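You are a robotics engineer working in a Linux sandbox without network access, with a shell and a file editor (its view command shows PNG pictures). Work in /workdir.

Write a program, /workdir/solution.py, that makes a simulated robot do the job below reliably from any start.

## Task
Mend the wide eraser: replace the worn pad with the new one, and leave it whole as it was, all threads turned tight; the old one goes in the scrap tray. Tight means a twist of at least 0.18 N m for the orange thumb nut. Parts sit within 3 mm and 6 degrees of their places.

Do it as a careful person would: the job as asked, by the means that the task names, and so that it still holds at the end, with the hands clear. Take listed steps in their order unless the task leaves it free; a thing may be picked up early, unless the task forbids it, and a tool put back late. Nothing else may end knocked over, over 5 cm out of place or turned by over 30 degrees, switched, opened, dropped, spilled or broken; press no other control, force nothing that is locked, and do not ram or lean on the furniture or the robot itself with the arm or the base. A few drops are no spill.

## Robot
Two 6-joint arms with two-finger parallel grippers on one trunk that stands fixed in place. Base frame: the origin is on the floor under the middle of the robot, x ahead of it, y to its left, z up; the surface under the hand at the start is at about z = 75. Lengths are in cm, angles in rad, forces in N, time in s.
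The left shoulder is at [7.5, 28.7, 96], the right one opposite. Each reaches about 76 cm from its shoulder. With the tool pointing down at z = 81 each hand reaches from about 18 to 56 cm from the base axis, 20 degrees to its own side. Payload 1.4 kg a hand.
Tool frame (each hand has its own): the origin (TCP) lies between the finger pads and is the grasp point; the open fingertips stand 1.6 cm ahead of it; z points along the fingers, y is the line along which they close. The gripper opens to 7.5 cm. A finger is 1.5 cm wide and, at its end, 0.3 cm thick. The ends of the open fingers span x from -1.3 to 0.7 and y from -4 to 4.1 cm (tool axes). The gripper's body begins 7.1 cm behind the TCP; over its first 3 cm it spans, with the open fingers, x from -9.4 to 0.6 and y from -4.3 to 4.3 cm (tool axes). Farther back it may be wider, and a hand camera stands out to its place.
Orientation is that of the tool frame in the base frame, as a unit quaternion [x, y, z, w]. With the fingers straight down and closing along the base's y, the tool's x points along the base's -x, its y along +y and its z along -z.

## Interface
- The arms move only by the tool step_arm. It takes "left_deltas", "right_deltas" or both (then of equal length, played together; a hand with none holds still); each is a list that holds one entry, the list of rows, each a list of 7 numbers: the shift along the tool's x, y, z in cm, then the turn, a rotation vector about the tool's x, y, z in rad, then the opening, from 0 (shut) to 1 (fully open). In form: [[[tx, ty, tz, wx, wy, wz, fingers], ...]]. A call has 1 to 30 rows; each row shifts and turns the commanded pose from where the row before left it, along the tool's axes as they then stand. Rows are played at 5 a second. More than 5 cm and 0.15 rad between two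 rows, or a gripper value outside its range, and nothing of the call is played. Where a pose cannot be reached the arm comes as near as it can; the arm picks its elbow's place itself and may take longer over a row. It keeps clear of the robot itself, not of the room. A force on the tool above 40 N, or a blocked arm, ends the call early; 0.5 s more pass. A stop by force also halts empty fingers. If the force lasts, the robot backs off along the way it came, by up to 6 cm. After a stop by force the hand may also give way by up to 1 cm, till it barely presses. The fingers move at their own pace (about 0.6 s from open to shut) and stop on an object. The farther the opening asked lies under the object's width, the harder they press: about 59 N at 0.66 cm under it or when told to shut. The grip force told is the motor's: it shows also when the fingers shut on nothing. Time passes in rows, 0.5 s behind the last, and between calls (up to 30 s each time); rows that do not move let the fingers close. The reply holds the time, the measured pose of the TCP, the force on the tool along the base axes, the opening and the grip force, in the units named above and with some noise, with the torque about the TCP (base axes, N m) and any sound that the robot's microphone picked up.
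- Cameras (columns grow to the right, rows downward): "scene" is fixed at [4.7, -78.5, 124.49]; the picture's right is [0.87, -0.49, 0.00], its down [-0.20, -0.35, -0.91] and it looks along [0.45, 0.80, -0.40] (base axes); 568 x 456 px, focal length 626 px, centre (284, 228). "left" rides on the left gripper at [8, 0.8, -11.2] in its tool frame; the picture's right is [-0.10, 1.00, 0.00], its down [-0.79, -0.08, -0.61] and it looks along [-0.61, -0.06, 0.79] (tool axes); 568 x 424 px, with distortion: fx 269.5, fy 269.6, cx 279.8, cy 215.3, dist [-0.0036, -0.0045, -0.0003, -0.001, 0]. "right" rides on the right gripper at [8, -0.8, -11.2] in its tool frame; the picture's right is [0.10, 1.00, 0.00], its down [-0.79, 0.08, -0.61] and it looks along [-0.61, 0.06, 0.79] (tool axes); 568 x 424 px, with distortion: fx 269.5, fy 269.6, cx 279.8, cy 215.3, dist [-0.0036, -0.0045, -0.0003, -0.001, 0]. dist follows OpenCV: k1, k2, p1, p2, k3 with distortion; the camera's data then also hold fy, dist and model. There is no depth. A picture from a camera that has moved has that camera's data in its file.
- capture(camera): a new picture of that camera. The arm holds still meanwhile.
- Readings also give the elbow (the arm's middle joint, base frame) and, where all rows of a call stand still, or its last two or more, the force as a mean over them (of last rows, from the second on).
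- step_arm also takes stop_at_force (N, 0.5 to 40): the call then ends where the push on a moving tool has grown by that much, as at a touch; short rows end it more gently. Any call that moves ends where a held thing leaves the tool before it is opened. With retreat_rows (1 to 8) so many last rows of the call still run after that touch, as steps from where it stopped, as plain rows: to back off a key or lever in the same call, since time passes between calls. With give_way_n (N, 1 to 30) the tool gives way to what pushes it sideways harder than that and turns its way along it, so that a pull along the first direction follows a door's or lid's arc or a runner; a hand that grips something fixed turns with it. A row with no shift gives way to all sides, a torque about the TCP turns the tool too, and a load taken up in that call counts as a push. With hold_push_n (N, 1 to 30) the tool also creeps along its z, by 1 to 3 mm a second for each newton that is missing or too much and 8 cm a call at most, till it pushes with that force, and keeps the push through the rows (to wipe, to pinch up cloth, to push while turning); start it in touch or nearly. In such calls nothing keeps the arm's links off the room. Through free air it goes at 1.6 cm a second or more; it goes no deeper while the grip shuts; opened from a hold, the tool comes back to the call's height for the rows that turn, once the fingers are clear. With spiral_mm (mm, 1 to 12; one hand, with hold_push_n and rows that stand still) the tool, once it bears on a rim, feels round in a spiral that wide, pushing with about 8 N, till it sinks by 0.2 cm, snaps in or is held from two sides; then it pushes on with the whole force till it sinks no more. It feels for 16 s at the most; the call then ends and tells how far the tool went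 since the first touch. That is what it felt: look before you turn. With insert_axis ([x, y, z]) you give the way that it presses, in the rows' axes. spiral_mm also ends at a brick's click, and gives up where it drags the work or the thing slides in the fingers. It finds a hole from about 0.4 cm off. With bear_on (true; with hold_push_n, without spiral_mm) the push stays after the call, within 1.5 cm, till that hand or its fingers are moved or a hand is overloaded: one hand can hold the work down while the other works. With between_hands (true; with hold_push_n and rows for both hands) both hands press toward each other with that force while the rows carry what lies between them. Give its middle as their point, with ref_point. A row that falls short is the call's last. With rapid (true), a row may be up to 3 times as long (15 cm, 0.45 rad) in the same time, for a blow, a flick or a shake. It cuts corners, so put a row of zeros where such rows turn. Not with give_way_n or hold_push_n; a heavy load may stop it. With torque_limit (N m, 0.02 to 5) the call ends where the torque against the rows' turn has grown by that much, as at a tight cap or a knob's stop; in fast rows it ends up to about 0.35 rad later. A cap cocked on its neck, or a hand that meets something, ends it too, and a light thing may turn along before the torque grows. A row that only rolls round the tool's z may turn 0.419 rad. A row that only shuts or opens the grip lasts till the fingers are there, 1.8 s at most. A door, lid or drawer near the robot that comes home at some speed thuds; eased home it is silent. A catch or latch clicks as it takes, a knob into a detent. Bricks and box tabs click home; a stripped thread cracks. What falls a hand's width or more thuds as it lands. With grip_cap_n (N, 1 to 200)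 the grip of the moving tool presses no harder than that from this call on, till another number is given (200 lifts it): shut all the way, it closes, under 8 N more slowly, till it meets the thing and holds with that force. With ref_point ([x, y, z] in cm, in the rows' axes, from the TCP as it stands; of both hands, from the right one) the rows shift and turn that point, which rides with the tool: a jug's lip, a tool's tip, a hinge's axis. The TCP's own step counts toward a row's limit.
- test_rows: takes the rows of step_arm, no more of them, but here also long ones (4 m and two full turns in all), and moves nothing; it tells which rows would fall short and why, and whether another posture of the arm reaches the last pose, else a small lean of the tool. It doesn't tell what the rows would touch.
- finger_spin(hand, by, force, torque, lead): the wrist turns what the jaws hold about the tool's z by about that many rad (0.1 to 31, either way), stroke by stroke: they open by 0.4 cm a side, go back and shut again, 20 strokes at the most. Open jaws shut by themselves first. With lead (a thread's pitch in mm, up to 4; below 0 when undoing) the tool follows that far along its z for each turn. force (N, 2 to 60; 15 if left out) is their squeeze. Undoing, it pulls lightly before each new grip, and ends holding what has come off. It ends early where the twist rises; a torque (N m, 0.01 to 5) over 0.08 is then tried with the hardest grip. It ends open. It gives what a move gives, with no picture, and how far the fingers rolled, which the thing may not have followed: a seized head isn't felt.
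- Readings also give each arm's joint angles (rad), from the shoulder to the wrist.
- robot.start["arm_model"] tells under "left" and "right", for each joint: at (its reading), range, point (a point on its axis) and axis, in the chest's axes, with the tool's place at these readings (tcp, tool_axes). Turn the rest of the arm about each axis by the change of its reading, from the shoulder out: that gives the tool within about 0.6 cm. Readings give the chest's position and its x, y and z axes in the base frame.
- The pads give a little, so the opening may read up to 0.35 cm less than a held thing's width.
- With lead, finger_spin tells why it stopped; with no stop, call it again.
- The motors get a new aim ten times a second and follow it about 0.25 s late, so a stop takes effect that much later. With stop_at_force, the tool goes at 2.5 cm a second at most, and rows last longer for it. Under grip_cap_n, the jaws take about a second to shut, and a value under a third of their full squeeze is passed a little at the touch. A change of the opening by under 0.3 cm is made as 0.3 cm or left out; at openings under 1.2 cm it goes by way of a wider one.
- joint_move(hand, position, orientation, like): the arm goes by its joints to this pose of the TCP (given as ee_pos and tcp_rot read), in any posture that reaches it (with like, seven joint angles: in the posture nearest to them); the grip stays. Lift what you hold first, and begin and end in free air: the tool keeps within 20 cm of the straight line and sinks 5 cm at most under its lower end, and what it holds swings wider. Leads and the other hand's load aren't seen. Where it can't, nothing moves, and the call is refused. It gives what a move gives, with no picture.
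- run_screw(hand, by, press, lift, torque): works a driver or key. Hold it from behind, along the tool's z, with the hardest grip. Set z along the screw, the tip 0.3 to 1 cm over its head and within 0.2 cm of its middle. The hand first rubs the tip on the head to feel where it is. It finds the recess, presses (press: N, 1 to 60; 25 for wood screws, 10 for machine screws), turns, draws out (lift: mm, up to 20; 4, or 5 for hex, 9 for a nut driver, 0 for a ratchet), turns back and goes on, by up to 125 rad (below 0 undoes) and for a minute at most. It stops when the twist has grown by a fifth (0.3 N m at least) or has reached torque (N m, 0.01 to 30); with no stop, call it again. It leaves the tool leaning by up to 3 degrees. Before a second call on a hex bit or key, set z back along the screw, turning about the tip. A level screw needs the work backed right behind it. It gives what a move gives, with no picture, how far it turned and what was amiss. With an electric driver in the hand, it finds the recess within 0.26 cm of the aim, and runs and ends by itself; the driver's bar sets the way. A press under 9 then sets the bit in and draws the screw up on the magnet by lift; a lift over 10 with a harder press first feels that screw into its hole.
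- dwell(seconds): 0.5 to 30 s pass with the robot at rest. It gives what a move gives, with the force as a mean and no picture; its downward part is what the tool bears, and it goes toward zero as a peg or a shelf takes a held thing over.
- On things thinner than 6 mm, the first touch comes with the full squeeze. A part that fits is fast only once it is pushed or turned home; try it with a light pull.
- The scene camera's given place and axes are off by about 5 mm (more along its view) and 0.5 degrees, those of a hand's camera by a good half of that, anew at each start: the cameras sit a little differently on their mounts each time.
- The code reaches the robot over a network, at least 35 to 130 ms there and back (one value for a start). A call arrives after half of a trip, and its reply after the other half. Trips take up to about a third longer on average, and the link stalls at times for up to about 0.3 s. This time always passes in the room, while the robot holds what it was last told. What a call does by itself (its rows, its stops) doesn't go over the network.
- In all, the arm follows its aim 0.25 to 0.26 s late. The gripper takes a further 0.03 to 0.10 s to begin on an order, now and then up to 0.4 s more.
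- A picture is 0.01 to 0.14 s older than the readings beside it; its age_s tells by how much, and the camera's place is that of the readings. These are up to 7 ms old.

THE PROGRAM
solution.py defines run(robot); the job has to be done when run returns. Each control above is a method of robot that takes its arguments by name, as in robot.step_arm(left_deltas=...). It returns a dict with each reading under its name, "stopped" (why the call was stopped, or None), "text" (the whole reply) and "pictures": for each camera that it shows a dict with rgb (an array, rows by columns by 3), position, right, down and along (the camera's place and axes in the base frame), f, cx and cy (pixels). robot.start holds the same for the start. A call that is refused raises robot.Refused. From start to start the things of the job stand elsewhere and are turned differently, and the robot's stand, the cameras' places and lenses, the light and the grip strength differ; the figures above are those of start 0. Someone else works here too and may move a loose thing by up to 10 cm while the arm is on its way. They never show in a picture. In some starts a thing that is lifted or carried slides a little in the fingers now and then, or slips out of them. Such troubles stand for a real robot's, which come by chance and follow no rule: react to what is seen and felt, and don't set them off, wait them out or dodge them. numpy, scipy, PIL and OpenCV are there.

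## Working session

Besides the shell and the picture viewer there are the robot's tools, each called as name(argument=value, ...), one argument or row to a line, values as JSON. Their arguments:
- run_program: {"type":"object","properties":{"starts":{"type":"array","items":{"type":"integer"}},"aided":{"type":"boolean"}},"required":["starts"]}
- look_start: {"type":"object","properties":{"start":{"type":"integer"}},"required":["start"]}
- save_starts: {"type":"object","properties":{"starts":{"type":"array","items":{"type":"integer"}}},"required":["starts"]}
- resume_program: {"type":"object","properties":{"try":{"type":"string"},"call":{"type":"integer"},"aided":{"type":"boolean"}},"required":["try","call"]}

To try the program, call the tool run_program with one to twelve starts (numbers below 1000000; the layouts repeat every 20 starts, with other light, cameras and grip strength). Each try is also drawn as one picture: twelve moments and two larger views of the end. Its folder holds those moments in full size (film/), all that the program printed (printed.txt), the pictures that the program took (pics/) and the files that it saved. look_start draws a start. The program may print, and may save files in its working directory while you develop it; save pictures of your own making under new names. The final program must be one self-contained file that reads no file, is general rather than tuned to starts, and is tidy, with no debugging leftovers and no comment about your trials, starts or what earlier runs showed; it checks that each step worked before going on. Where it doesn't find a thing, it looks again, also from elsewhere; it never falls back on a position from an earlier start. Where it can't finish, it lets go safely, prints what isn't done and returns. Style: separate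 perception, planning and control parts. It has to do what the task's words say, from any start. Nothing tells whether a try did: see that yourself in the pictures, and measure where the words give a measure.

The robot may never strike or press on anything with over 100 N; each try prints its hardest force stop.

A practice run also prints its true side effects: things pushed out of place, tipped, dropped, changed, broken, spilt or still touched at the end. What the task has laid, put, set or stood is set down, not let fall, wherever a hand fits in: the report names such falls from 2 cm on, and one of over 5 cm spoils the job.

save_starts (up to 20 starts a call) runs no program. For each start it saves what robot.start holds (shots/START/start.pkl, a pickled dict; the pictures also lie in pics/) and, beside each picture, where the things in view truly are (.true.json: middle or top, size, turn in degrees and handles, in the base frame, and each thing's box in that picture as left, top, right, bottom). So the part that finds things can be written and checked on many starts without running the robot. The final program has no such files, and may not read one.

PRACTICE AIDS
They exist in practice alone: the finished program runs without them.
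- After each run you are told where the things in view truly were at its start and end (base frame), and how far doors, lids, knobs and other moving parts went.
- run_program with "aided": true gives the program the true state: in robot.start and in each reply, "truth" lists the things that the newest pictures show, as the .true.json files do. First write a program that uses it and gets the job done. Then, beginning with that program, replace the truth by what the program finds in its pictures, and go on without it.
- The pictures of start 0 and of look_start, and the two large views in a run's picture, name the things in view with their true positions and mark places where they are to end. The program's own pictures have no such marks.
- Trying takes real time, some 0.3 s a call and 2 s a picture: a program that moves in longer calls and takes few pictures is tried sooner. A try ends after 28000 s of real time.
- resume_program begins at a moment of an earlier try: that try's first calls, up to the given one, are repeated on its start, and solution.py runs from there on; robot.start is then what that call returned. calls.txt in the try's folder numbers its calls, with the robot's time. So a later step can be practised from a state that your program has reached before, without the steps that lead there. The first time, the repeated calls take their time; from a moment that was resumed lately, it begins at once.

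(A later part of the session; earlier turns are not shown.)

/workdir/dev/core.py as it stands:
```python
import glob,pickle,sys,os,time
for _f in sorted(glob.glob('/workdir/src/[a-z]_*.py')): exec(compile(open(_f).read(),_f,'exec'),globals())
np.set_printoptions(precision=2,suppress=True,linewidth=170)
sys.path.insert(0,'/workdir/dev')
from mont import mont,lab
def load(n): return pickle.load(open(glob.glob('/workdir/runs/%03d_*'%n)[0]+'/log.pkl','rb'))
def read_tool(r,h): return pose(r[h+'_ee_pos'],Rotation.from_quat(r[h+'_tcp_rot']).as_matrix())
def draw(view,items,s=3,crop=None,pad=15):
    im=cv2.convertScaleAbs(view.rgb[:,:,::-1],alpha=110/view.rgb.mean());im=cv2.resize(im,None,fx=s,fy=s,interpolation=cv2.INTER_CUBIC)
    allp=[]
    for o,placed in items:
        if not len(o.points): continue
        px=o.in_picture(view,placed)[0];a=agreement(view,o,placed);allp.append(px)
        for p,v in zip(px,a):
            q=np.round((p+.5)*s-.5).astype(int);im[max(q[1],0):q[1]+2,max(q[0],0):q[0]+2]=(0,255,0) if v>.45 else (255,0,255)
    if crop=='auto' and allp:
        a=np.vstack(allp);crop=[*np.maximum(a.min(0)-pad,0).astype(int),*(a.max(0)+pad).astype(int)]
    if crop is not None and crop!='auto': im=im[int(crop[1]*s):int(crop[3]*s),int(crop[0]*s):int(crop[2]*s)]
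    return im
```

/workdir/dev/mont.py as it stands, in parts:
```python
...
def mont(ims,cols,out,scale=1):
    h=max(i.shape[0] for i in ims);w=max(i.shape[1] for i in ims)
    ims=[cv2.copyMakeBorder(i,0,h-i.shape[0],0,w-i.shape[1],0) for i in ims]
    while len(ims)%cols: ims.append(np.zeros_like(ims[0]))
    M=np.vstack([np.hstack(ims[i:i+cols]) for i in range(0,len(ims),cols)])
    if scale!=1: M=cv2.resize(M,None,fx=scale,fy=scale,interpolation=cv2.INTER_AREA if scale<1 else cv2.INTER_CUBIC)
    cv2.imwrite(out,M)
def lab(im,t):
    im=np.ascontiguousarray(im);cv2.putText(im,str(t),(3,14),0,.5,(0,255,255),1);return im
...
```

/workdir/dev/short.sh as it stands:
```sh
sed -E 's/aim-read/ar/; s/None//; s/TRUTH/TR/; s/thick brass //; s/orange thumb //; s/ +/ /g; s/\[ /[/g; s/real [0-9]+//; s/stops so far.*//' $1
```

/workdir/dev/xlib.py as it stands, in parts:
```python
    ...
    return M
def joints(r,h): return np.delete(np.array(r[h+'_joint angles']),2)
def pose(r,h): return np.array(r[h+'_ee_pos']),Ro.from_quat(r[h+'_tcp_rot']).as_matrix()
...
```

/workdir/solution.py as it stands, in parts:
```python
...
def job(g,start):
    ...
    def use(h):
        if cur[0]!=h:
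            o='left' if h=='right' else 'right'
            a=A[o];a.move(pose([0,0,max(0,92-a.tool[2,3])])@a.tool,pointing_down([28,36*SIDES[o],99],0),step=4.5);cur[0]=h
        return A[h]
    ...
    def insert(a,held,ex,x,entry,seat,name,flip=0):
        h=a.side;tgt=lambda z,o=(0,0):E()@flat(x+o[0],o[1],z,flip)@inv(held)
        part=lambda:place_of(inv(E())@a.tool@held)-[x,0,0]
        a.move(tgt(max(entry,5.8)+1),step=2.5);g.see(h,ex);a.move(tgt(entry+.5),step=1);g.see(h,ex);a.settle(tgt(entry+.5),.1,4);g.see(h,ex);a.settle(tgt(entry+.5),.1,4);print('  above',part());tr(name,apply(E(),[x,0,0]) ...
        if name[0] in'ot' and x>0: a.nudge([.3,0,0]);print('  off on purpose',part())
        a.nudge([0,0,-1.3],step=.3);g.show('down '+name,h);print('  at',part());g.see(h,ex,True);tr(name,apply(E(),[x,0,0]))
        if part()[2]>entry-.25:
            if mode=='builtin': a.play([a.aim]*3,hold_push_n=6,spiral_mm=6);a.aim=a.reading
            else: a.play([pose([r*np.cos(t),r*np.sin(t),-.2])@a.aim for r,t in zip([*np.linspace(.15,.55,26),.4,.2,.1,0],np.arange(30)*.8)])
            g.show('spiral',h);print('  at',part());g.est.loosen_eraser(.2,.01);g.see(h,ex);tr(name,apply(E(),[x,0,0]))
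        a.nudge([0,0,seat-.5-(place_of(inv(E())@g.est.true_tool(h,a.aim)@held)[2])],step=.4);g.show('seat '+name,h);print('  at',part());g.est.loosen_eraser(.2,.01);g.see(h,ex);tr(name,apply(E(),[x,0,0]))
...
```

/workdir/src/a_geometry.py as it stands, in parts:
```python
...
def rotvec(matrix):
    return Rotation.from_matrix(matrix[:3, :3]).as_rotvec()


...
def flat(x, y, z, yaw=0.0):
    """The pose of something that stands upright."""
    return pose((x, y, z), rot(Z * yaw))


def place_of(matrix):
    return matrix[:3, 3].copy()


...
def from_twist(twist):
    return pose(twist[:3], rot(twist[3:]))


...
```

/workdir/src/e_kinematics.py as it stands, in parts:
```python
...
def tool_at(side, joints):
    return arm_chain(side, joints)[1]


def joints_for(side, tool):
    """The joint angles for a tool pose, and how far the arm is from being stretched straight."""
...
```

```bash
cd /workdir; sh dev/short.sh runs/013_start1/printed.txt | grep -v "^ see\|undo" | cut -c1-260 | sed -n '38,60p' | sed -E 's/ar \[[^]]*\]//'; echo =====;  sh dev/short.sh runs/013_start14/printed.txt | grep -v "^ see\|undo\|frame up" | cut -c1-240 | sed -E 's/ar \[[^]]*\]//; s/T \[[^]]*\]//' | sed -n '4,5p;13,15p;34,100p'
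```

```text
192 laid pad frame t 343.1 rel [0.04 8.22 1.61] [0.33 -0.75 179.42]  F [-2.2, -0.6, 2.7] T [0.0, -0.04, -0.02] o 0.0 41.7 
 z 0.06108987660745413
 TR pad frame ([32.9, -11.4, 77.8], -107.0, 38, [75.9, 79.8]) body ([29.0, -10.1, 78.8], -107.0) 
MARK frame_off 195 t 345.9
 TR nut ([35.2, 4.2, 76.6], 56.0, 0, [75.9, 77.4]) body ([29.0, -10.1, 78.8], -107.0) 
 TR washer ([27.5, 0.8, 76.3], -107.0, 0, [75.9, 76.7]) body ([29.0, -10.1, 78.8], -107.0) 
 TR nut ([26.1, -25.6, 76.6], -3.0, 0, [75.9, 77.4]) body ([29.0, -10.1, 78.8], -107.0) 
 TR washer ([21.1, -17.7, 76.3], -112.0, 0, [75.9, 76.7]) body ([29.0, -10.1, 78.8], -107.0) 
worn slack 0.8632730354907435
209 grip worn t 367.1 rel [0.13 -0.16 6.89] [1.28 -0.33 -179.87]  F [-0.12, 0.26, 4.32] T [0.0, -0.02, 0.02] o 0.0 41.9 
210 worn up t 368.5 rel [-0.07 -0.03 7.84] [0.06 0.12 -179.99]  F [0.4, -0.3, -0.5] T [0.0, -0.03, -0.01] o 0.0 41.9 
 TR worn pad ([29.5, -10.2, 79.6], -108.0, 0, [78.1, 81.2]) body ([29.5, -10.2, 78.8], -108.0) 
 TR worn pad ([29.5, -10.2, 79.6], -108.0, 0, [78.1, 81.2]) body ([29.5, -10.2, 78.8], -108.0) 
215 laid worn pad t 376.8 rel [27.38 4.59 4.05] [0.03 0.63 84.62]  F [-0.1, 0.6, 0.4] T [-0.01, 0.03, -0.02] o 0.0 42.0 
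 z -1.0382196124519112
 TR worn pad ([29.5, -10.2, 79.6], -108.0, 0, [78.1, 81.2]) body ([29.5, -10.2, 78.8], -108.0) 
MARK worn_off 221 t 383.6
240 grip new pad t 406.2 rel [-19.82 1.65 2.7 ] [0.1 0.29 -141.47]  F [-0.25, -0.52, -0.06] T [-0.01, 0.01, 0.01] o 3.75 13.2 
 above [-0.01 0.12 4.63]
 TR new pad ([29.6, -10.2, 82.7], 73.0, 1, [81.1, 84.3]) body ([29.5, -10.3, 78.8], -108.0) 
255 down new pad t 422.0 rel [-0.1 0.14 7.2 ] [-0.41 -0.96 179.98]  F [-2.4, -1.4, 24.3] T [0.11, 0.17, 0.04] o 3.77 13.2 
 at [-0.01 0.11 4.5 ]
 TR new pad ([29.7, -10.2, 82.7], 73.0, 0, [81.1, 84.3]) body ([29.5, -10.2, 78.8], -108.0) 
=====
 TR nut ([29.8, 16.1, 81.4], 39.0, 0, [80.7, 82.2]) body ([28.4, 6.2, 78.8], -98.0) 
54 grip nut t 109.8 rel [-10.15 0.11 6.83] [0.08 -0.45 67.57]  F [-0.1, 0.02, -0.31]  o 2.45 20.3 
 z 0.16246073488896684
 TR washer ([23.3, 16.9, 76.3], -97.0, 0, [75.9, 76.7]) body ([28.6, 6.1, 78.8], -99.0) 
 TR nut ([30.1, -4.1, 81.4], 30.0, 0, [80.7, 82.2]) body ([29.4, 5.8, 78.8], -86.0) 
195 laid pad frame t 331.9 rel [0.43 8. 1.68] [0.16 -0.18 -0.94]  F [-0.9, -0.4, 0.7]  o 5.24 58.5 
 z -0.038924889058051804
 TR pad frame ([37.3, 6.7, 76.3], -86.0, 0, [75.9, 76.7]) body ([29.4, 6.3, 78.8], -85.0) 
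MARK frame_off 198 t 334.4
 TR nut ([30.9, 21.7, 76.6], 40.0, 0, [75.9, 77.4]) body ([29.4, 6.3, 78.8], -85.0) 
 TR washer ([23.3, 16.9, 76.3], -97.0, 0, [75.9, 76.7]) body ([29.4, 6.3, 78.8], -85.0) 
 TR nut ([30.8, -9.3, 76.6], 31.0, 0, [75.9, 77.4]) body ([29.4, 6.3, 78.8], -85.0) 
 TR washer ([23.5, -4.0, 76.3], -86.0, 0, [75.9, 76.7]) body ([29.4, 6.3, 78.8], -85.0) 
worn slack 0.6203376755548065
214 grip worn t 354.0 rel [-0.07 0.1 4.92] [0.07 -0.25 179.97]  F [-0.22, -0.6, 0.12]  o 3.77 15.6 
215 worn up t 356.2 rel [0.03 0.04 8.53] [0.68 -0.32 -179.95]  F [-0.1, -0.4, -1.4]  o 3.77 14.9 
 TR worn pad ([29.4, 6.1, 83.2], -85.0, 0, [81.7, 84.8]) body ([29.4, 6.3, 78.8], -85.0) 
 TR worn pad ([32.0, -23.4, 83.3], -166.0, 1, [81.8, 84.9]) body ([29.4, 6.3, 78.8], -85.0) 
220 laid worn pad t 364.1 rel [29.64 -0.01 3.2 ] [0.45 -0.79 98.74]  F [-0.4, -0.2, 2.3]  o 3.77 15.6 
 z 0.08209983673300769
 TR worn pad ([32.0, -23.3, 77.8], -167.0, 0, [76.3, 79.4]) body ([29.4, 6.3, 78.8], -85.0) 
MARK worn_off 226 t 370.5
241 grip new pad t 388.3 rel [-17.37 13.04 2.56] [-0.04 0.06 3.57]  F [-0.32, 0.08, 0.34]  o 3.77 15.1 
 above [-0.02 0.03 3.4 ]
 TR new pad ([29.4, 6.3, 80.7], -85.0, 0, [79.1, 82.2]) body ([29.4, 6.3, 78.8], -85.0) 
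249 down new pad t 398.5 rel [-0.1 0.03 4.94] [0.22 -0.13 0.3 ]  F [0.1, -0.2, 1.4]  o 3.77 14.7 
 at [0. 0.09 2.38]
 TR new pad ([29.4, 6.3, 79.7], -85.0, 0, [78.1, 81.2]) body ([29.4, 6.3, 78.8], -85.0) 
251 seat new pad t 399.6 rel [-0.07 -0.04 4.94] [0.27 -0.13 0.24]  F [-0.4, 0.6, 3.6]  o 3.77 14.8 
 at [0.03 0.02 2.38]
 TR new pad ([29.4, 6.3, 79.7], -85.0, 0, [78.1, 81.2]) body ([29.4, 6.3, 78.8], -85.0) 
 TR new pad ([29.4, 6.3, 79.6], -85.0, 0, [78.1, 81.2]) body ([29.4, 6.3, 78.8], -85.0) 
MARK new_in 255 t 404.0
269 grip pad frame t 418.9 rel [0.18 8.03 1.64] [-0.19 0.3 -0.9 ]  F [-0.49, 0.51, 0.22]  o 5.24 58.0 
 above [0.03 0.01 6.32]
 TR pad frame ([29.3, 6.2, 82.4], -84.0, 0, [82.0, 82.9]) body ([29.4, 6.3, 78.8], -85.0) 
280 down pad frame t 428.7 rel [0. 0.05 7.11] [0.06 0.31 0.06]  F [-0.3, 0.2, -1.3]  o 5.24 57.6 
 at [0.08 0.13 5.47]
 TR pad frame ([29.4, 6.2, 81.6], -85.0, 0, [81.2, 82.1]) body ([29.4, 6.3, 78.8], -85.0) 
282 seat pad frame t 431.0 rel [-0. 0.06 4.38] [0.06 0.31 0.14]  F [0.3, 0.7, 0.9]  o 5.24 58.1 
 at [0.08 0.14 2.74]
 TR pad frame ([29.4, 6.2, 78.9], -85.0, 0, [78.5, 79.3]) body ([29.4, 6.2, 78.8], -85.0) 
 TR pad frame ([29.4, 6.2, 78.9], -85.0, 0, [78.5, 79.3]) body ([29.4, 6.2, 78.8], -85.0) 
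MARK frame_on 286 t 434.0
 TR nut ([30.9, 21.7, 76.6], 40.0, 0, [75.9, 77.4]) body ([29.4, 6.2, 78.8], -85.0) 
 TR washer ([23.3, 16.9, 76.3], -97.0, 0, [75.9, 76.7]) body ([29.4, 6.2, 78.8], -85.0) 
 TR nut ([30.8, -9.3, 76.6], 31.0, 0, [75.9, 77.4]) body ([29.4, 6.2, 78.8], -85.0) 
 TR washer ([23.5, -4.0, 76.3], -86.0, 0, [75.9, 76.7]) body ([29.4, 6.2, 78.8], -85.0) 
303 grip washer t 450.9 rel [-11.08 -5.35 1.82] [-0.76 0.6 47.7 ]  F [-0.53, 2.55, 8.8]  o 2.11 17.0 
 above [0.01 0. 6.23]
 TR washer ([28.2, 16.1, 82.6], -92.0, 0, [82.2, 83.0]) body ([29.3, 4.5, 78.8], -83.0) 
312 down washer t 459.1 rel [-9.81 -0.2 7.48] [-0.69 0.14 53.41]  F [-0.2, -1.0, 4.1]  o 2.11 17.0 
 at [0.17 0.18 5.67]
 TR washer ([28.4, 16.0, 82.1], -92.0, 1, [81.6, 82.5]) body ([29.3, 4.5, 78.8], -83.0) 
314 spiral t 466.1 rel [-9.8 -0.23 7.46] [-1.06 -0.35 53.4 ]  F [0.0, 1.5, 7.5]  o 2.11 16.7 
 at [0.19 0.15 5.64]
 TR washer ([28.4, 16.0, 82.0], -92.0, 1, [81.6, 82.5]) body ([29.3, 4.5, 78.8], -83.0) 
316 seat washer t 470.4 rel [-9.75 0.43 7.49] [-1.29 -0.28 51.51]  F [-0.2, 2.1, 20.5]  o 2.11 16.8 
 at [0.25 0.8 5.67]
 TR washer ([28.4, 16.0, 82.0], -92.0, 1, [81.6, 82.4]) body ([29.3, 4.5, 78.8], -83.0) 
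 TR washer ([27.3, 20.7, 76.3], 114.0, 180, [75.9, 76.7]) body ([29.3, 4.3, 78.8], -82.0) 
335 grip nut t 486.9 rel [-14.75 3.91 1.94] [0.01 0.13 64.26]  F [-0.69, 0.05, 0.11]  o 2.52 21.9 
 above [-0.05 -0.03 6.31]
 TR nut ([27.4, 16.4, 82.9], 83.0, 1, [82.1, 83.7]) body ([29.3, 4.3, 78.8], -82.0) 
344 down nut t 496.3 rel [-9.91 -0.15 6.99] [-0.13 -0.06 107.91]  F [-0.5, 0.1, 0.6]  o 2.52 21.7 
 at [0.03 -0.07 5.05]
 TR nut ([27.4, 16.4, 81.6], 83.0, 1, [80.9, 82.4]) body ([29.3, 4.3, 78.8], -82.0) 
346 seat nut t 499.8 rel [-9.91 -0.09 6.46] [-0.12 -0.06 107.92]  F [0.6, 0.7, 0.3]  o 2.52 21.6 
 at [0.03 -0.01 4.51]
 TR nut ([27.4, 16.3, 81.1], 83.0, 1, [80.4, 81.9]) body ([29.3, 4.3, 78.8], -82.0) 
MARK screw-1 349 t 505.2
351 stroke 0 t 509.3 rel [-10.12 0.18 6.7 ] [-0.09 0.13 -50.49]  F [2.0, -0.3, -0.7]  o 2.21 0.1 
```

```bash
cd /workdir; cat > dev/lg.py <<'EOF'
from core import *
def loadrun(n,s): return pickle.load(open('/workdir/runs/%03d_start%d/log.pkl'%(n,s),'rb'))
def pic(L,i):
    (cam,P),=L[i][2]['pictures'].items();return cam,P
def sheet(L,idx,cols,scale=1,crop=None,out='/workdir/v/a.png'):
    ims=[]
    for i in idx:
        if L[i][0]!='capture': continue
        cam,P=pic(L,i);im=P['rgb'][:,:,::-1];im=cv2.convertScaleAbs(im,alpha=100/im.mean())
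        if crop: im=im[crop[1]:crop[3],crop[0]:crop[2]]
        ims.append(lab(cv2.resize(im,None,fx=scale,fy=scale,interpolation=cv2.INTER_CUBIC),'%d %s'%(i,cam)))
    mont(ims,cols,out)
EOF
cd dev; python3 -c "
from lg import *
L=loadrun(13,1)
for i in range(186,194): r=L[i][2];print(i,L[i][0],[ (k,len(v[0])) for k,v in L[i][1].items() if 'deltas' in k],r.get('right_ee_pos'),r.get('right_opening'),r['stopped'],[l for l in r['text'].split('\n') if not l.startswith(('t:','left','right','chest'))],[(t['centre'],t['tilt']) for t in r.get('truth') or [] if t['name']=='pad frame'])
sheet(L,[188,190,195],3,.75)
L=loadrun(13,13);print([(i,pic(L,i)[0]) for i in range(199,260) if L[i][0]=='capture'])
sheet(L,[215,225,244,246],2,2,(130,40,450,260),'/workdir/v/b.png')
"
```

```text
186 capture [] None None None ['taken'] [([30.4, -10.6, 81.1], 0)]
187 step_arm [('right_deltas', 5)] [29.74, -10.1, 83.76] 5.25 None [] [([30.4, -10.6, 82.6], 0)]
188 capture [] None None None ['taken'] [([30.4, -10.6, 82.6], 0)]
189 step_arm [('right_deltas', 5)] [37.66, -12.49, 83.91] 0.0 stopped in row 5 (right hand): the held thing left the tool; the commanded pose is now the measured one ['stopped in row 5 (right hand): the held thing left the tool; the commanded pose is now the measured one'] [([34.8, -12.0, 77.7], 32)]
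190 capture [] None None None ['taken'] [([34.8, -12.0, 77.7], 32)]
191 step_arm [('right_deltas', 4)] [38.0, -12.54, 78.27] 0.0 None [] [([34.8, -12.0, 77.7], 32)]
192 step_arm [('right_deltas', 4)] [38.03, -12.55, 77.38] 0.0 None [] [([34.8, -12.0, 77.7], 32)]
193 step_arm [('right_deltas', 1)] [38.99, -12.47, 77.55] 7.47 None [] [([33.2, -11.4, 77.8], 37)]
[(199, 'left'), (204, 'right'), (206, 'right'), (212, 'right'), (215, 'right'), (217, 'right'), (222, 'right'), (225, 'right'), (230, 'left'), (233, 'left'), (235, 'left'), (240, 'left'), (244, 'left'), (246, 'left'), (250, 'left'), (252, 'left'), (254, 'left'), (256, 'left'), (259, 'left')]
```

View /workdir/v/a.png

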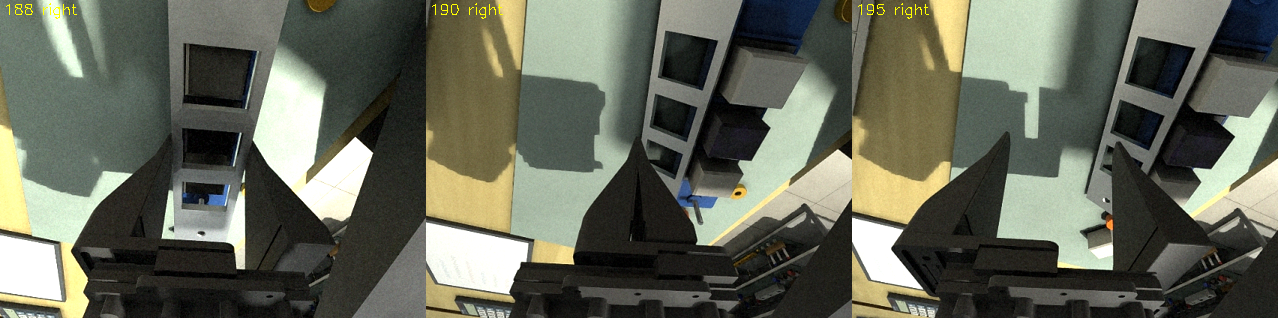

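View /workdir/v/b.png

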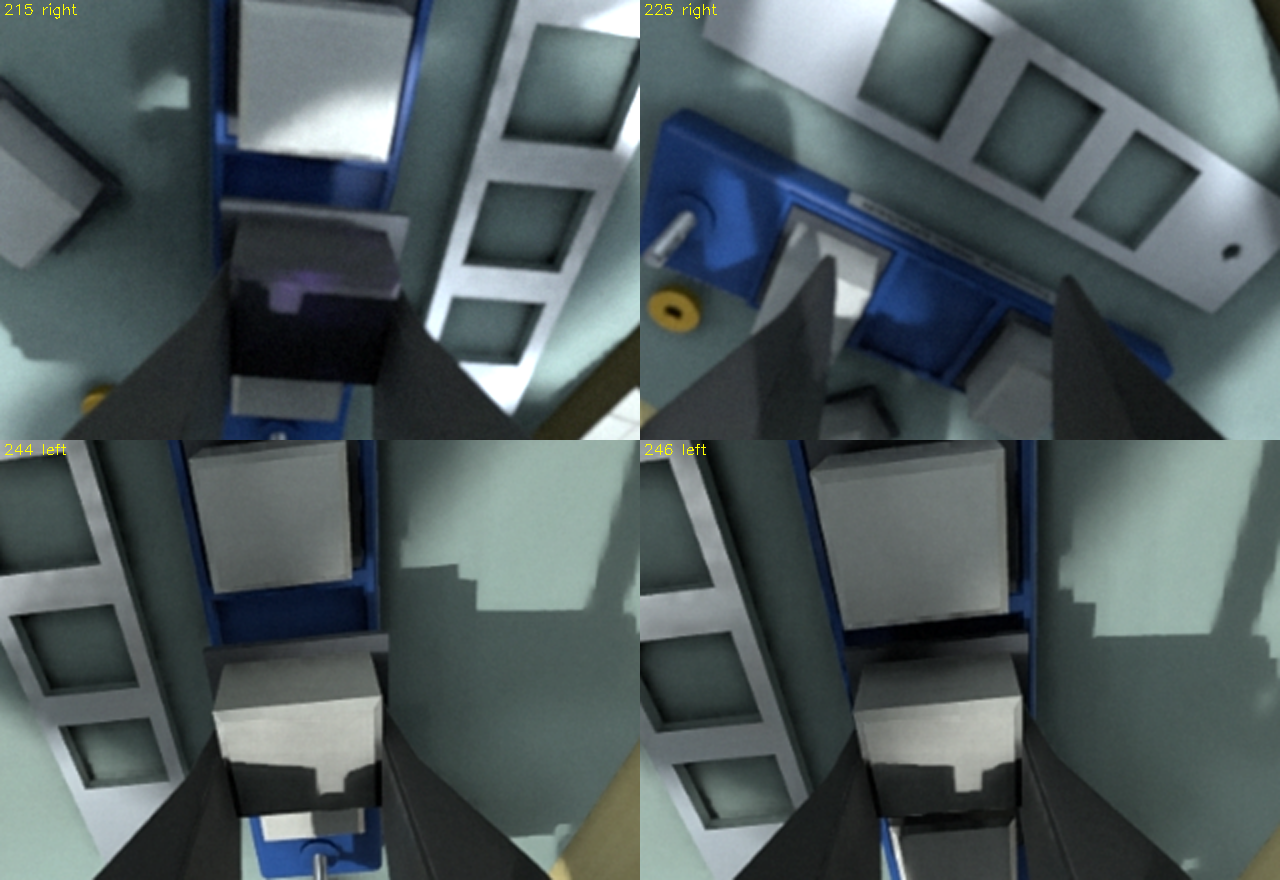

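```bash
cd /workdir/dev; python3 -c "
from lg import *
for s in(1,3,13,14):
  L=loadrun(13,s);n=0
  for i,(c,k,r) in enumerate(L):
    x=[l for l in r['text'].split('\n') if not l.startswith(('t:','left_','right_','chest','left joints','right joints','taken','stops so'))]
    if x and i and n<7: n+=1;print(s,i,c,r.get('t'),str(x)[:260])
"; cd ..;sh dev/short.sh runs/013_start3/printed.txt | grep -v "^ see\|undo" | cut -c1-150 | sed -E 's/ar \[[^]]*\]//; s/T \[[^]]*\]//' | sed -n '3,5p;7,24p'; grep "see" runs/013_start13/printed.txt | awk '{printf "%s/%s ",$4,$6}' | fold -w 220
```

```text
1 189 step_arm 339.9 ['stopped in row 5 (right hand): the held thing left the tool; the commanded pose is now the measured one']
1 207 step_arm 360.5 ['stopped in row 1 (right hand): the force on the tool passed its limit at 42 N (the readings are from after the stop); the commanded pose is now the measured one']
1 252 step_arm 418.7 ['stopped in row 1 (right hand): the force on the tool passed its limit at 41 N (the readings are from after the stop); the commanded pose is now the measured one']
1 257 step_arm 439.1 ['the right tool went since the first touch: [0.29, 0.05, 0.11]']
1 369 step_arm 609.9 ['the right tool went since the first touch: [0.07, 0.04, -0.04]']
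1 475 step_arm 905.2 ["right hand out of reach, approached as far as the arm can: row 17 (row 17: the arm would meet the robot's body; short by 1.2 cm and 0.105 rad)"]
1 478 step_arm 911.1 ["right hand out of reach, approached as far as the arm can: row 2 (row 2: the arm would meet the robot's body; short by 0.4 cm and 0.035 rad)"]
3 127 step_arm 246.5 ['left hand out of reach, approached as far as the arm can: row 2 (row 2: joint 4 at its end (1 is at the shoulder); short by 3.0 cm and 0.017 rad)']
3 130 step_arm 250.7 ['right hand out of reach, approached as far as the arm can: row 9 (row 9: the arm would meet the other arm; short by 2.0 cm and 0.07 rad)']
3 132 step_arm 251.9 ['right hand out of reach, approached as far as the arm can: row 1 (row 1: the arm would meet the other arm; short by 1.5 cm and 0.035 rad)']
3 134 step_arm 253.0 ['right hand out of reach, approached as far as the arm can: row 1 (row 1: the arm would meet the other arm; short by 2.6 cm and 0.07 rad)']
3 135 step_arm 253.8 ['right hand out of reach, approached as far as the arm can: row 1 (row 1: the arm would meet the other arm; short by 2.5 cm and 0.07 rad)']
3 136 step_arm 254.6 ['right hand out of reach, approached as far as the arm can: row 1 (row 1: the arm would meet the other arm; short by 2.5 cm and 0.07 rad)']
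3 137 step_arm 255.4 ['right hand out of reach, approached as far as the arm can: row 1 (row 1: the arm would meet the other arm; short by 1.0 cm and 0.017 rad)']
13 595 step_arm 940.0 ['stopped in row 17 (right hand): the torque grew by the amount asked; the commanded pose is now the measured one']
14 504 step_arm 836.9 ['stopped in row 1 (right hand): the force on the tool passed its limit at 44 N (the readings are from after the stop); the commanded pose is now the measured one']
frame side 1
 TR nut ([42.4, 13.1, 81.4], 11.0, 0, [80.7, 82.2]) body ([39.4, 3.5, 78.8], -107.0) 
 TR nut ([37.4, -6.7, 81.4], 17.0, 0, [80.7, 82.2]) body ([39.7, 3.0, 78.8], -103.0) 
frame arm left 3.141592653589793 0.13762715120817992
111 grip frame t 230.0 rel [-0.02 -0.1 4.31] [-0.17 -0.15 -179.99]  F [-0.17, 0.14, 0.97]  o 5.24 50.9 
112 frame up t 231.3 rel [-0.12 -0.1 4.53] [-0.45 -1.08 -179.9 ]  F [-2.6, 1.1, -2.3]  o 5.24 51.1 
 TR pad frame ([39.6, 3.0, 79.1], -103.0, 1, [78.6, 79.6]) body ([39.7, 3.0, 78.8], -103.0) 
114 frame up t 232.9 rel [0.01 -0.17 5.05] [-0.65 -1.65 -179.98]  F [1.7, -1.1, -3.2]  o 5.24 51.0 
 TR pad frame ([39.6, 3.0, 79.6], -103.0, 1, [79.1, 80.1]) body ([39.6, 3.0, 78.8], -103.0) 
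116 frame up t 234.3 rel [-0.02 -0.05 6.29] [-0.74 -0.89 -179.98]  F [1.6, -0.6, -3.3]  o 5.24 50.8 
 TR pad frame ([39.7, 3.1, 80.8], -103.0, 1, [80.3, 81.3]) body ([39.6, 3.0, 78.8], -103.0) 
118 frame up t 236.1 rel [-0.08 -0.27 7.7 ] [-1.28 -1.85 -179.97]  F [-0.7, -0.1, -2.8]  o 5.24 51.6 
 TR pad frame ([39.5, 3.2, 82.2], -103.0, 1, [81.6, 82.8]) body ([39.6, 3.1, 78.8], -103.0) 
 TR pad frame ([47.5, 1.1, 81.6], -103.0, 1, [81.1, 82.2]) body ([39.6, 3.1, 78.8], -103.0) 
123 laid pad frame t 242.6 rel [0.16 8.57 1.68] [0.14 0.38 179.4 ]  F [0.4, 0.3, 1.6]  o 5.24 50.4 
 z -0.03766985301386683
 TR pad frame ([47.9, 1.0, 76.3], -103.0, 0, [75.9, 76.7]) body ([39.6, 3.1, 78.8], -103.0) 
MARK frame_off 126 t 245.2
 TR nut ([50.3, 10.7, 78.2], 15.0, 0, [77.5, 79.0]) body ([39.6, 3.1, 78.8], -103.0) 
 TR washer ([50.2, 10.7, 77.1], -104.0, 0, [76.7, 77.5]) body ([39.6, 3.1, 78.8], -103.0) 
 TR nut ([45.6, -8.8, 78.2], 17.0, 0, [77.5, 79.0]) body ([39.6, 3.1, 78.8], -103.0) 
14.7/0.68 2.2/0.71 6.9/0.65 2.4/0.51 1.0/0.53 0.9/0.46 3.1/0.42 3.0/0.47 2.9/0.52 2.4/0.48 0.6/0.56 1.1/0.58 0.5/0.07 1.9/0.39 1.1/0.35 1.5/0.27 1.3/0.47 1.9/0.59 0.6/0.59 15.4/0.56 8.0/0.57 2.2/0.59 20.6/0.66 20.0/0.60 
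58.0/0.61 101.0/0.58 106.9/0.56 99.0/0.55 3.0/0.44 0.8/0.44 1.6/0.53 0.9/0.57 2.0/0.45 1.3/0.48 1.2/0.49 1.0/0.42 2.9/0.17 4.2/0.54 5.2/0.40 3.5/0.42 3.2/0.46 2.1/0.65 2.0/0.68 1.9/0.00 2.1/0.00 4.6/0.38 1.3/0.35 5.1/0.4
2 2.4/0.40 2.4/0.36 1.9/0.42 8.3/0.46 4.4/0.39 1.8/0.42 2.5/0.55 1.7/0.55 1.9/0.45 1.5/0.33 3.8/0.56 2.3/0.50 1.4/0.44 11.1/0.46 11.0/0.47 2.1/0.47 3.7/0.33 4.7/0.36 6.4/0.32 10.6/0.24 4.2/0.00 4.3/0.00 4.2/0.00 13.9/0.6
1 2.7/0.49 2.7/0.45 2.2/0.46 2.3/0.37 1.8/0.28 1.5/0.56 0.7/0.55 0.7/0.57 4.5/0.51 1.0/0.11 1.4/0.23 2.0/0.50 1.4/0.38 0.9/0.41 2.3/0.55 0.7/0.56 0.7/0.58 3.8/0.58 3.8/0.57 25.6/0.47 4.2/0.10 4.4/0.49 3.6/0.53 3.6/0.53 1
.9/0.08 1.9/0.44 0.7/0.46 3.9/0.48 4.2/0.49 1.0/0.36 1.9/0.44 2.1/0.44 2.9/0.44 2.7/0.34 1.8/0.44 0.7/0.43 0.6/0.43 4.0/0.41 4.0/0.41 29.2/0.26 
```

```bash
cd /workdir/dev; python3 -c "
from lg import *
L=loadrun(13,13);h='left';aim=read_tool(L[0][2],h)
for i,(c,k,r) in enumerate(L[:84]):
    if c!='step_arm' or h+'_deltas' not in k: continue
    for row in k[h+'_deltas'][0]: aim=aim@from_twist(np.array(row[:6]))
    T=read_tool(r,h);q=joints_for(h,aim)[0]-joints_for(h,T)[0]
    print(i,len(k[h+'_deltas'][0]),r['t'],(10*(place_of(aim)-place_of(T))).round(1),(1e3*rotvec(aim[:3,:3]@T[:3,:3].T)).round(0),(q*1e3).round(0),r[h+'_wrist_force'],r[h+'_opening'])
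"
```

```text
2 1 3.2 [-0.1 -0.1  0. ] [0. 0. 0.] [ 0. -0.  0. -0. -0.  0.] [0.7, -0.6, 0.1] 4.61
3 1 4.1 [ 0. -0.  0.] [-0. -0.  0.] [ 0. -0. -0. -0.  0.  0.] [0.3, 0.5, 0.9] 4.61
4 4 5.5 [-1.7  1.5 -4.4] [ 3.  6. -4.] [ -1.   4.  15. -12.   1.  -5.] [1.9, -1.5, 1.0] 4.61
6 9 8.8 [0.7 0.  0. ] [  2.  -2. -10.] [ 1.  0. -0. -1.  3. -9.] [1.1, -0.3, 0.0] 4.61
8 19 13.7 [-0.8  0.7  0.7] [-2.  2.  5.] [-3. -4.  2.  3. -2.  2.] [2.8, -0.7, 0.8] 4.61
10 1 15.1 [2.5 0.4 3.1] [-3. -8.  5.] [-4. -5. -8.  5. -1.  1.] [-1.1, 0.8, -2.3] 4.61
11 27 21.1 [-0.9  0.2  0.4] [ 5.  1. -6.] [ 3. -2.  1.  4.  4. -3.] [0.5, 0.3, 0.5] 4.61
13 2 22.6 [-0.4  1.8 -2.4] [ 6.  4. -3.] [-3.  6.  4. -4.  4. -5.] [0.7, 0.3, 0.6] 4.61
15 1 23.9 [-0.1  1.5 -2.4] [ 9.  3. -3.] [-1.  9.  2. -4.  7. -3.] [0.6, 0.4, 0.2] 4.61
16 2 25.0 [-0.1  0.1 -3.3] [ 5. -0. -1.] [  3.  10.   4. -11.   5.   2.] [-1.6, 0.7, 1.1] 4.61
17 1 25.8 [-0.1  0.3 -2.2] [ 3.  1. -1.] [ 1.  7.  2. -7.  3. -0.] [-0.5, 0.8, 0.3] 4.61
19 1 27.3 [-0.3 -0.4 -1.8] [ 7.  3. -3.] [ 4.  9. -2. -1.  5.  2.] [1.5, -0.7, 1.2] 2.45
20 1 28.1 [0.3 0.1 0.7] [ 5. -0. 20.] [ 1.  3. -7.  6.  3. 22.] [-1.2, 0.3, -0.5] 2.45
21 1 29.0 [ 1.7 -0.2  0.6] [ 2. -1. 17.] [ -1.   6. -11.   5.   1.  16.] [-1.3, 0.7, 0.4] 2.45
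22 1 29.9 [ 1.8 -0.9  0.4] [4. 0. 9.] [  2.   9. -14.   7.   3.  11.] [-0.2, 0.5, -0.8] 2.45
23 1 30.8 [ 1.9 -1.   0.4] [ 2. -2.  9.] [  1.   7. -11.   3.   2.  10.] [-3.9, 1.9, -0.9] 2.45
24 1 31.7 [2.4 0.3 0.3] [ 1. -2. 10.] [ -4.   6. -10.   3.   1.   6.] [-0.5, 0.9, -0.8] 2.45
25 1 32.7 [ 2.1 -0.9  0.1] [  1. -10.  13.] [ 2.  2. -4. -7.  4. 15.] [-2.4, 2.9, 0.1] 2.45
26 22 37.9 [ 0.1 -0.3 -0.4] [ -2.  -3. -14.] [  1.  -3.   6.  -6.   0. -13.] [-1.0, 1.1, 0.3] 4.46
28 22 44.2 [-0.   0.4 -0.8] [ 4. -1. -9.] [ 1.  2.  3. -3.  4. -7.] [2.5, -1.2, 0.6] 4.39
30 22 50.6 [-0.5 -0.1  0.6] [ 2. -4. -7.] [ 4. -5.  5. -2.  4. -3.] [2.1, -1.3, -0.3] 4.39
32 22 56.8 [ 0.4 -0.1  0.9] [ -3.  -5. -11.] [  0.  -7.   5.  -3.   1. -11.] [1.3, 0.2, -0.5] 4.36
34 22 63.0 [-0.4  0.9  0.5] [-2. -5. -9.] [ -2.  -9.  10.  -6.   1. -11.] [2.4, -1.6, -1.4] 4.39
36 22 69.0 [-0.6  0.1  0.1] [  0.  -1. -11.] [  1.  -4.   5.  -2.   2. -10.] [1.8, -1.6, -0.1] 4.36
38 22 75.3 [-0.7  1.5 -0.4] [ -1.  -2. -10.] [ -3.  -7.  11.  -6.   1. -13.] [-1.2, 0.6, -0.9] 4.36
40 22 81.6 [ 0.1  1.3 -0.5] [ -1.  -7. -10.] [ -2.  -6.  11. -11.   4. -12.] [0.4, -0.2, -0.5] 4.39
42 22 87.8 [-0.8  1.1  0.4] [ -0.  -4. -13.] [ -1. -10.  11.  -5.   3. -13.] [1.7, -0.9, -1.1] 4.36
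44 22 94.2 [-1.9  1.5  0.1] [ -3.  -4. -11.] [ -2. -13.  17.  -8.  -0. -12.] [1.2, -0.6, 0.1] 4.36
46 22 100.4 [-1.4  1.2 -0.7] [  3.  -3. -11.] [ 2. -6. 12. -7.  5. -9.] [2.4, -1.6, 0.0] 4.39
48 22 106.8 [-1.   1.3 -0.2] [  3.  -0. -14.] [  0.  -5.   8.  -1.   4. -13.] [2.4, -0.9, 0.7] 4.36
50 5 109.2 [-0.1  1.9 -1.4] [ 3.  8. 15.] [-8.  8. -3.  4. -1.  7.] [1.5, -0.8, -0.5] 4.36
52 1 110.5 [-2.   0.9 -1.6] [3. 9. 8.] [-2.  4.  4.  1. -1.  6.] [-0.3, -0.9, 0.5] 4.36
53 1 111.2 [-2.1  0.9 -1.6] [0. 9. 6.] [-3.  4.  4.  0. -4.  3.] [0.8, 0.1, -0.5] 4.36
54 1 113.0 [-1.   0.9 -1.7] [1. 3. 2.] [-2.  3.  5. -5. -0.  0.] [2.2, -0.7, 0.6] 2.48
55 4 114.5 [0.1 0.6 1.3] [-0. -7. -3.] [ 0. -8.  4. -2.  3. -2.] [0.7, 1.4, -0.7] 2.48
57 3 116.1 [-1.2  3.1 -2. ] [-2. -4. -1.] [ -9.  -7.  17. -14.  -1. -10.] [1.6, -1.5, 0.0] 2.48
59 5 118.4 [-1.5  3.3 -2.8] [3. 6. 3.] [-9.  7.  7. -7.  2. -6.] [-1.8, 1.4, 0.9] 2.48
60 4 119.8 [-2.6  2.4 -5.7] [1. 4. 1.] [ -6.  12.  15. -23.   0.  -4.] [-0.2, -0.1, 2.1] 2.48
61 1 120.8 [-2.7  1.8 -5.1] [-1.  6.  2.] [ -5.  12.  12. -18.  -2.  -4.] [0.4, 0.9, 1.0] 4.61
62 5 122.4 [-0.8 -0.2 -0.1] [-3. -5.  0.] [ 1. -7.  8. -7. -1.  1.] [0.0, -0.3, -1.0] 4.61
64 2 123.9 [-0.6  0.3  0.5] [-1. -6.  0.] [-0. -8.  7. -4.  1.  0.] [-0.4, 0.1, -0.7] 4.61
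65 2 124.9 [ 0.8 -3.2 -2.2] [4. 0. 2.] [ 9. 12. -6. -4.  2. 12.] [-2.1, 2.1, -0.5] 4.61
67 3 126.7 [-3.2 -0.1 -4.4] [ 4.  3. -4.] [  6.   4.  16. -15.   2.   3.] [-0.1, 1.0, 1.2] 4.61
69 1 128.0 [-2.8  0.8 -4. ] [5. 4. 2.] [  3.   4.  14. -13.   3.   5.] [1.8, -0.4, -0.4] 4.61
70 1 128.8 [-1.8  0.9 -3.4] [4. 4. 5.] [ -0.   5.  10. -10.   2.   5.] [1.4, -0.6, -0.4] 4.61
71 2 129.8 [-1.5  1.5 -3.9] [4. 3. 2.] [ -1.   7.  10. -12.   2.   1.] [0.0, 0.3, 0.4] 4.61
72 1 130.6 [-1.8  1.7 -3.5] [7. 5. 4.] [-1.  8.  8. -8.  4.  3.] [1.8, -0.8, -0.1] 4.61
73 1 131.4 [-1.9  2.2 -3.9] [ 8. 10.  6.] [-3. 12.  5. -4.  3.  3.] [0.9, -0.2, 0.1] 4.61
75 1 134.5 [-1.5  2.8 -4. ] [11.  5.  1.] [-2. 10.  7. -8.  8. -0.] [-0.6, 0.4, 2.3] 2.09
76 7 136.5 [-0.4  1.7  1.9] [ 4. -5. -2.] [-1. -9.  4.  3.  6. -3.] [-0.7, 0.1, -1.6] 2.09
78 4 138.4 [-0.5  3.  -1.7] [-1.  4. -1.] [-8.  1.  7. -4. -2. -9.] [-2.6, 0.4, -0.9] 2.09
80 4 140.2 [-2.2  3.2 -1.7] [2. 9. 3.] [-7.  2.  8. -1. -1. -4.] [-0.4, -0.2, 0.3] 2.09
81 4 141.7 [-1.6  2.8 -2.7] [2. 9. 3.] [-7.  6.  4. -2. -1. -3.] [-0.4, -0.7, 0.3] 2.09
82 1 142.7 [-1.1  2.5 -2.5] [1. 3. 3.] [-6.  3.  9. -8.  0. -2.] [-1.1, 0.2, 0.5] 4.57
83 5 144.3 [-0.8  0.9  2.3] [-3. -7.  2.] [ -2. -14.  11.  -4.  -1.   0.] [2.4, -1.3, 0.1] 4.57
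```

```bash
cd /workdir/dev; cat > /tmp/a.py <<'EOF'
import sys;sys.path.insert(0,'/workdir/dev')
from lg import *
def jac(h,q):
    T=tool_at(h,q);J=[]
    for e in np.eye(6)*1e-5:
        N=tool_at(h,q+e);J.append([*(place_of(N)-place_of(T))/100,*rotvec(N[:3,:3]@T[:3,:3].T)])
    return np.array(J).T/1e-5
import matplotlib;matplotlib.use('Agg');import matplotlib.pyplot as plt
fig,ax=plt.subplots(2,3,figsize=(13,8))
for s in(1,3,13,14):
  L=loadrun(13,s)
  for h in SIDES:
    aim=read_tool(L[0][2],h);D=[]
    for i,(c,k,r) in enumerate(L):
        if c!='step_arm' or h+'_deltas' not in k: continue
        for row in k[h+'_deltas'][0]: aim=aim@from_twist(np.array(row[:6]))
        T=read_tool(r,h)
        if r['stopped'] or 'out of reach' in r['text'] or 'hold_push_n' in k: aim=T;continue
        q=np.delete(r[h+'_joint angles'],2);dq=joints_for(h,aim)[0]-joints_for(h,T)[0]
        D.append([*dq,*(-jac(h,q).T@[*r[h+'_wrist_force'],*r[h+'_torque']])])
    D=np.array(D)
    for j in range(6): ax.flat[j].plot(D[:,j]*1e3,D[:,6+j],'.',ms=3)
    print(s,h,[round(np.polyfit(D[:,j],D[:,6+j],1)[0],1) for j in range(6)])
plt.tight_layout();plt.savefig('/workdir/v/a.png',dpi=80)
EOF
python3 /tmp/a.py 2>&1 | tail -12
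```

```text
Traceback (most recent call last):
  File "/tmp/a.py", line 8, in <module>
    import matplotlib;matplotlib.use('Agg');import matplotlib.pyplot as plt
    ^^^^^^^^^^^^^^^^^
ModuleNotFoundError: No module named 'matplotlib'
```

```bash
cd /workdir/dev; cat >> lg.py <<'EOF'
def jac(h,q):
    T=tool_at(h,q);J=[]
    for e in np.eye(6)*1e-5:
        N=tool_at(h,q+e);J.append([*(place_of(N)-place_of(T))/100,*rotvec(N[:3,:3]@T[:3,:3].T)])
    return np.array(J).T/1e-5
def scatter(sets,title='',w=420,h=320,line=False):
    im=np.full((h,w,3),255,np.uint8);a=np.vstack([s for s in sets if len(s)]);lo,hi=a.min(0),a.max(0);hi=hi+1e-9
    f=lambda p:(int(8+(p[0]-lo[0])/(hi[0]-lo[0])*(w-16)),int(h-8-(p[1]-lo[1])/(hi[1]-lo[1])*(h-36)))
    cv2.line(im,f((0,lo[1])),f((0,hi[1])),(200,200,200));cv2.line(im,f((lo[0],0)),f((hi[0],0)),(200,200,200))
    C=[(255,0,0),(0,150,0),(0,0,255),(0,160,200),(200,0,200),(200,200,0),(0,0,0),(120,120,120)]
    for k,s in enumerate(sets):
        for i,p in enumerate(s):
            cv2.circle(im,f(p),1,C[k%8],-1)
            if line and i: cv2.line(im,f(s[i-1]),f(p),C[k%8])
    cv2.putText(im,'%s x %.3g..%.3g y %.3g..%.3g'%(title,lo[0],hi[0],lo[1],hi[1]),(3,14),0,.42,(0,0,0));return im
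EOF
cat > /tmp/a.py <<'EOF'
import sys;sys.path.insert(0,'/workdir/dev')
from lg import *
All=[]
for s in(1,3,13,14):
  L=loadrun(13,s)
  for h in SIDES:
    aim=read_tool(L[0][2],h);D=[]
    for i,(c,k,r) in enumerate(L):
        if c!='step_arm' or h+'_deltas' not in k: continue
        for row in k[h+'_deltas'][0]: aim=aim@from_twist(np.array(row[:6]))
        T=read_tool(r,h)
        if r['stopped'] or 'out of reach' in r['text'] or 'hold_push_n' in k: aim=T;continue
        q=np.delete(r[h+'_joint angles'],2);dq=joints_for(h,aim)[0]-joints_for(h,T)[0]
        D.append([*dq*1e3,*(-jac(h,q).T@[*r[h+'_wrist_force'],*r[h+'_torque']])])
    D=np.array(D);All.append(D)
    print(s,h,[round(1e3*np.polyfit(D[:,j],D[:,6+j],1)[0],1) for j in range(6)])
mont([scatter([D[:,[j,6+j]] for D in All],'J%d'%(j+1)) for j in range(6)],3,'/workdir/v/a.png')
EOF
python3 /tmp/a.py 2>&1 | tail -12
```

```text
/tmp/a.py:16: RankWarning: Polyfit may be poorly conditioned
  print(s,h,[round(1e3*np.polyfit(D[:,j],D[:,6+j],1)[0],1) for j in range(6)])
/tmp/a.py:16: RankWarning: Polyfit may be poorly conditioned
  print(s,h,[round(1e3*np.polyfit(D[:,j],D[:,6+j],1)[0],1) for j in range(6)])
1 left [np.float64(-35.3), np.float64(-2.4), np.float64(22.3), np.float64(-39.6), np.float64(1.4), np.float64(10.7)]
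1 right [np.float64(0.2), np.float64(59.0), np.float64(30.6), np.float64(5.4), np.float64(5.4), np.float64(0.5)]
3 left [np.float64(5.1), np.float64(28.9), np.float64(-7.7), np.float64(13.2), np.float64(-2.8), np.float64(1.2)]
3 right [np.float64(-8.3), np.float64(-6.0), np.float64(12.9), np.float64(-10.9), np.float64(0.2), np.float64(0.0)]
13 left [np.float64(4.2), np.float64(20.7), np.float64(30.7), np.float64(7.1), np.float64(-0.2), np.float64(0.2)]
13 right [np.float64(12.3), np.float64(-0.7), np.float64(4.5), np.float64(-1.1), np.float64(3.1), np.float64(2.7)]
14 left [np.float64(18.1), np.float64(46.8), np.float64(39.9), np.float64(8.1), np.float64(7.6), np.float64(0.7)]
14 right [np.float64(29.5), np.float64(42.5), np.float64(34.3), np.float64(7.5), np.float64(3.8), np.float64(0.6)]
```

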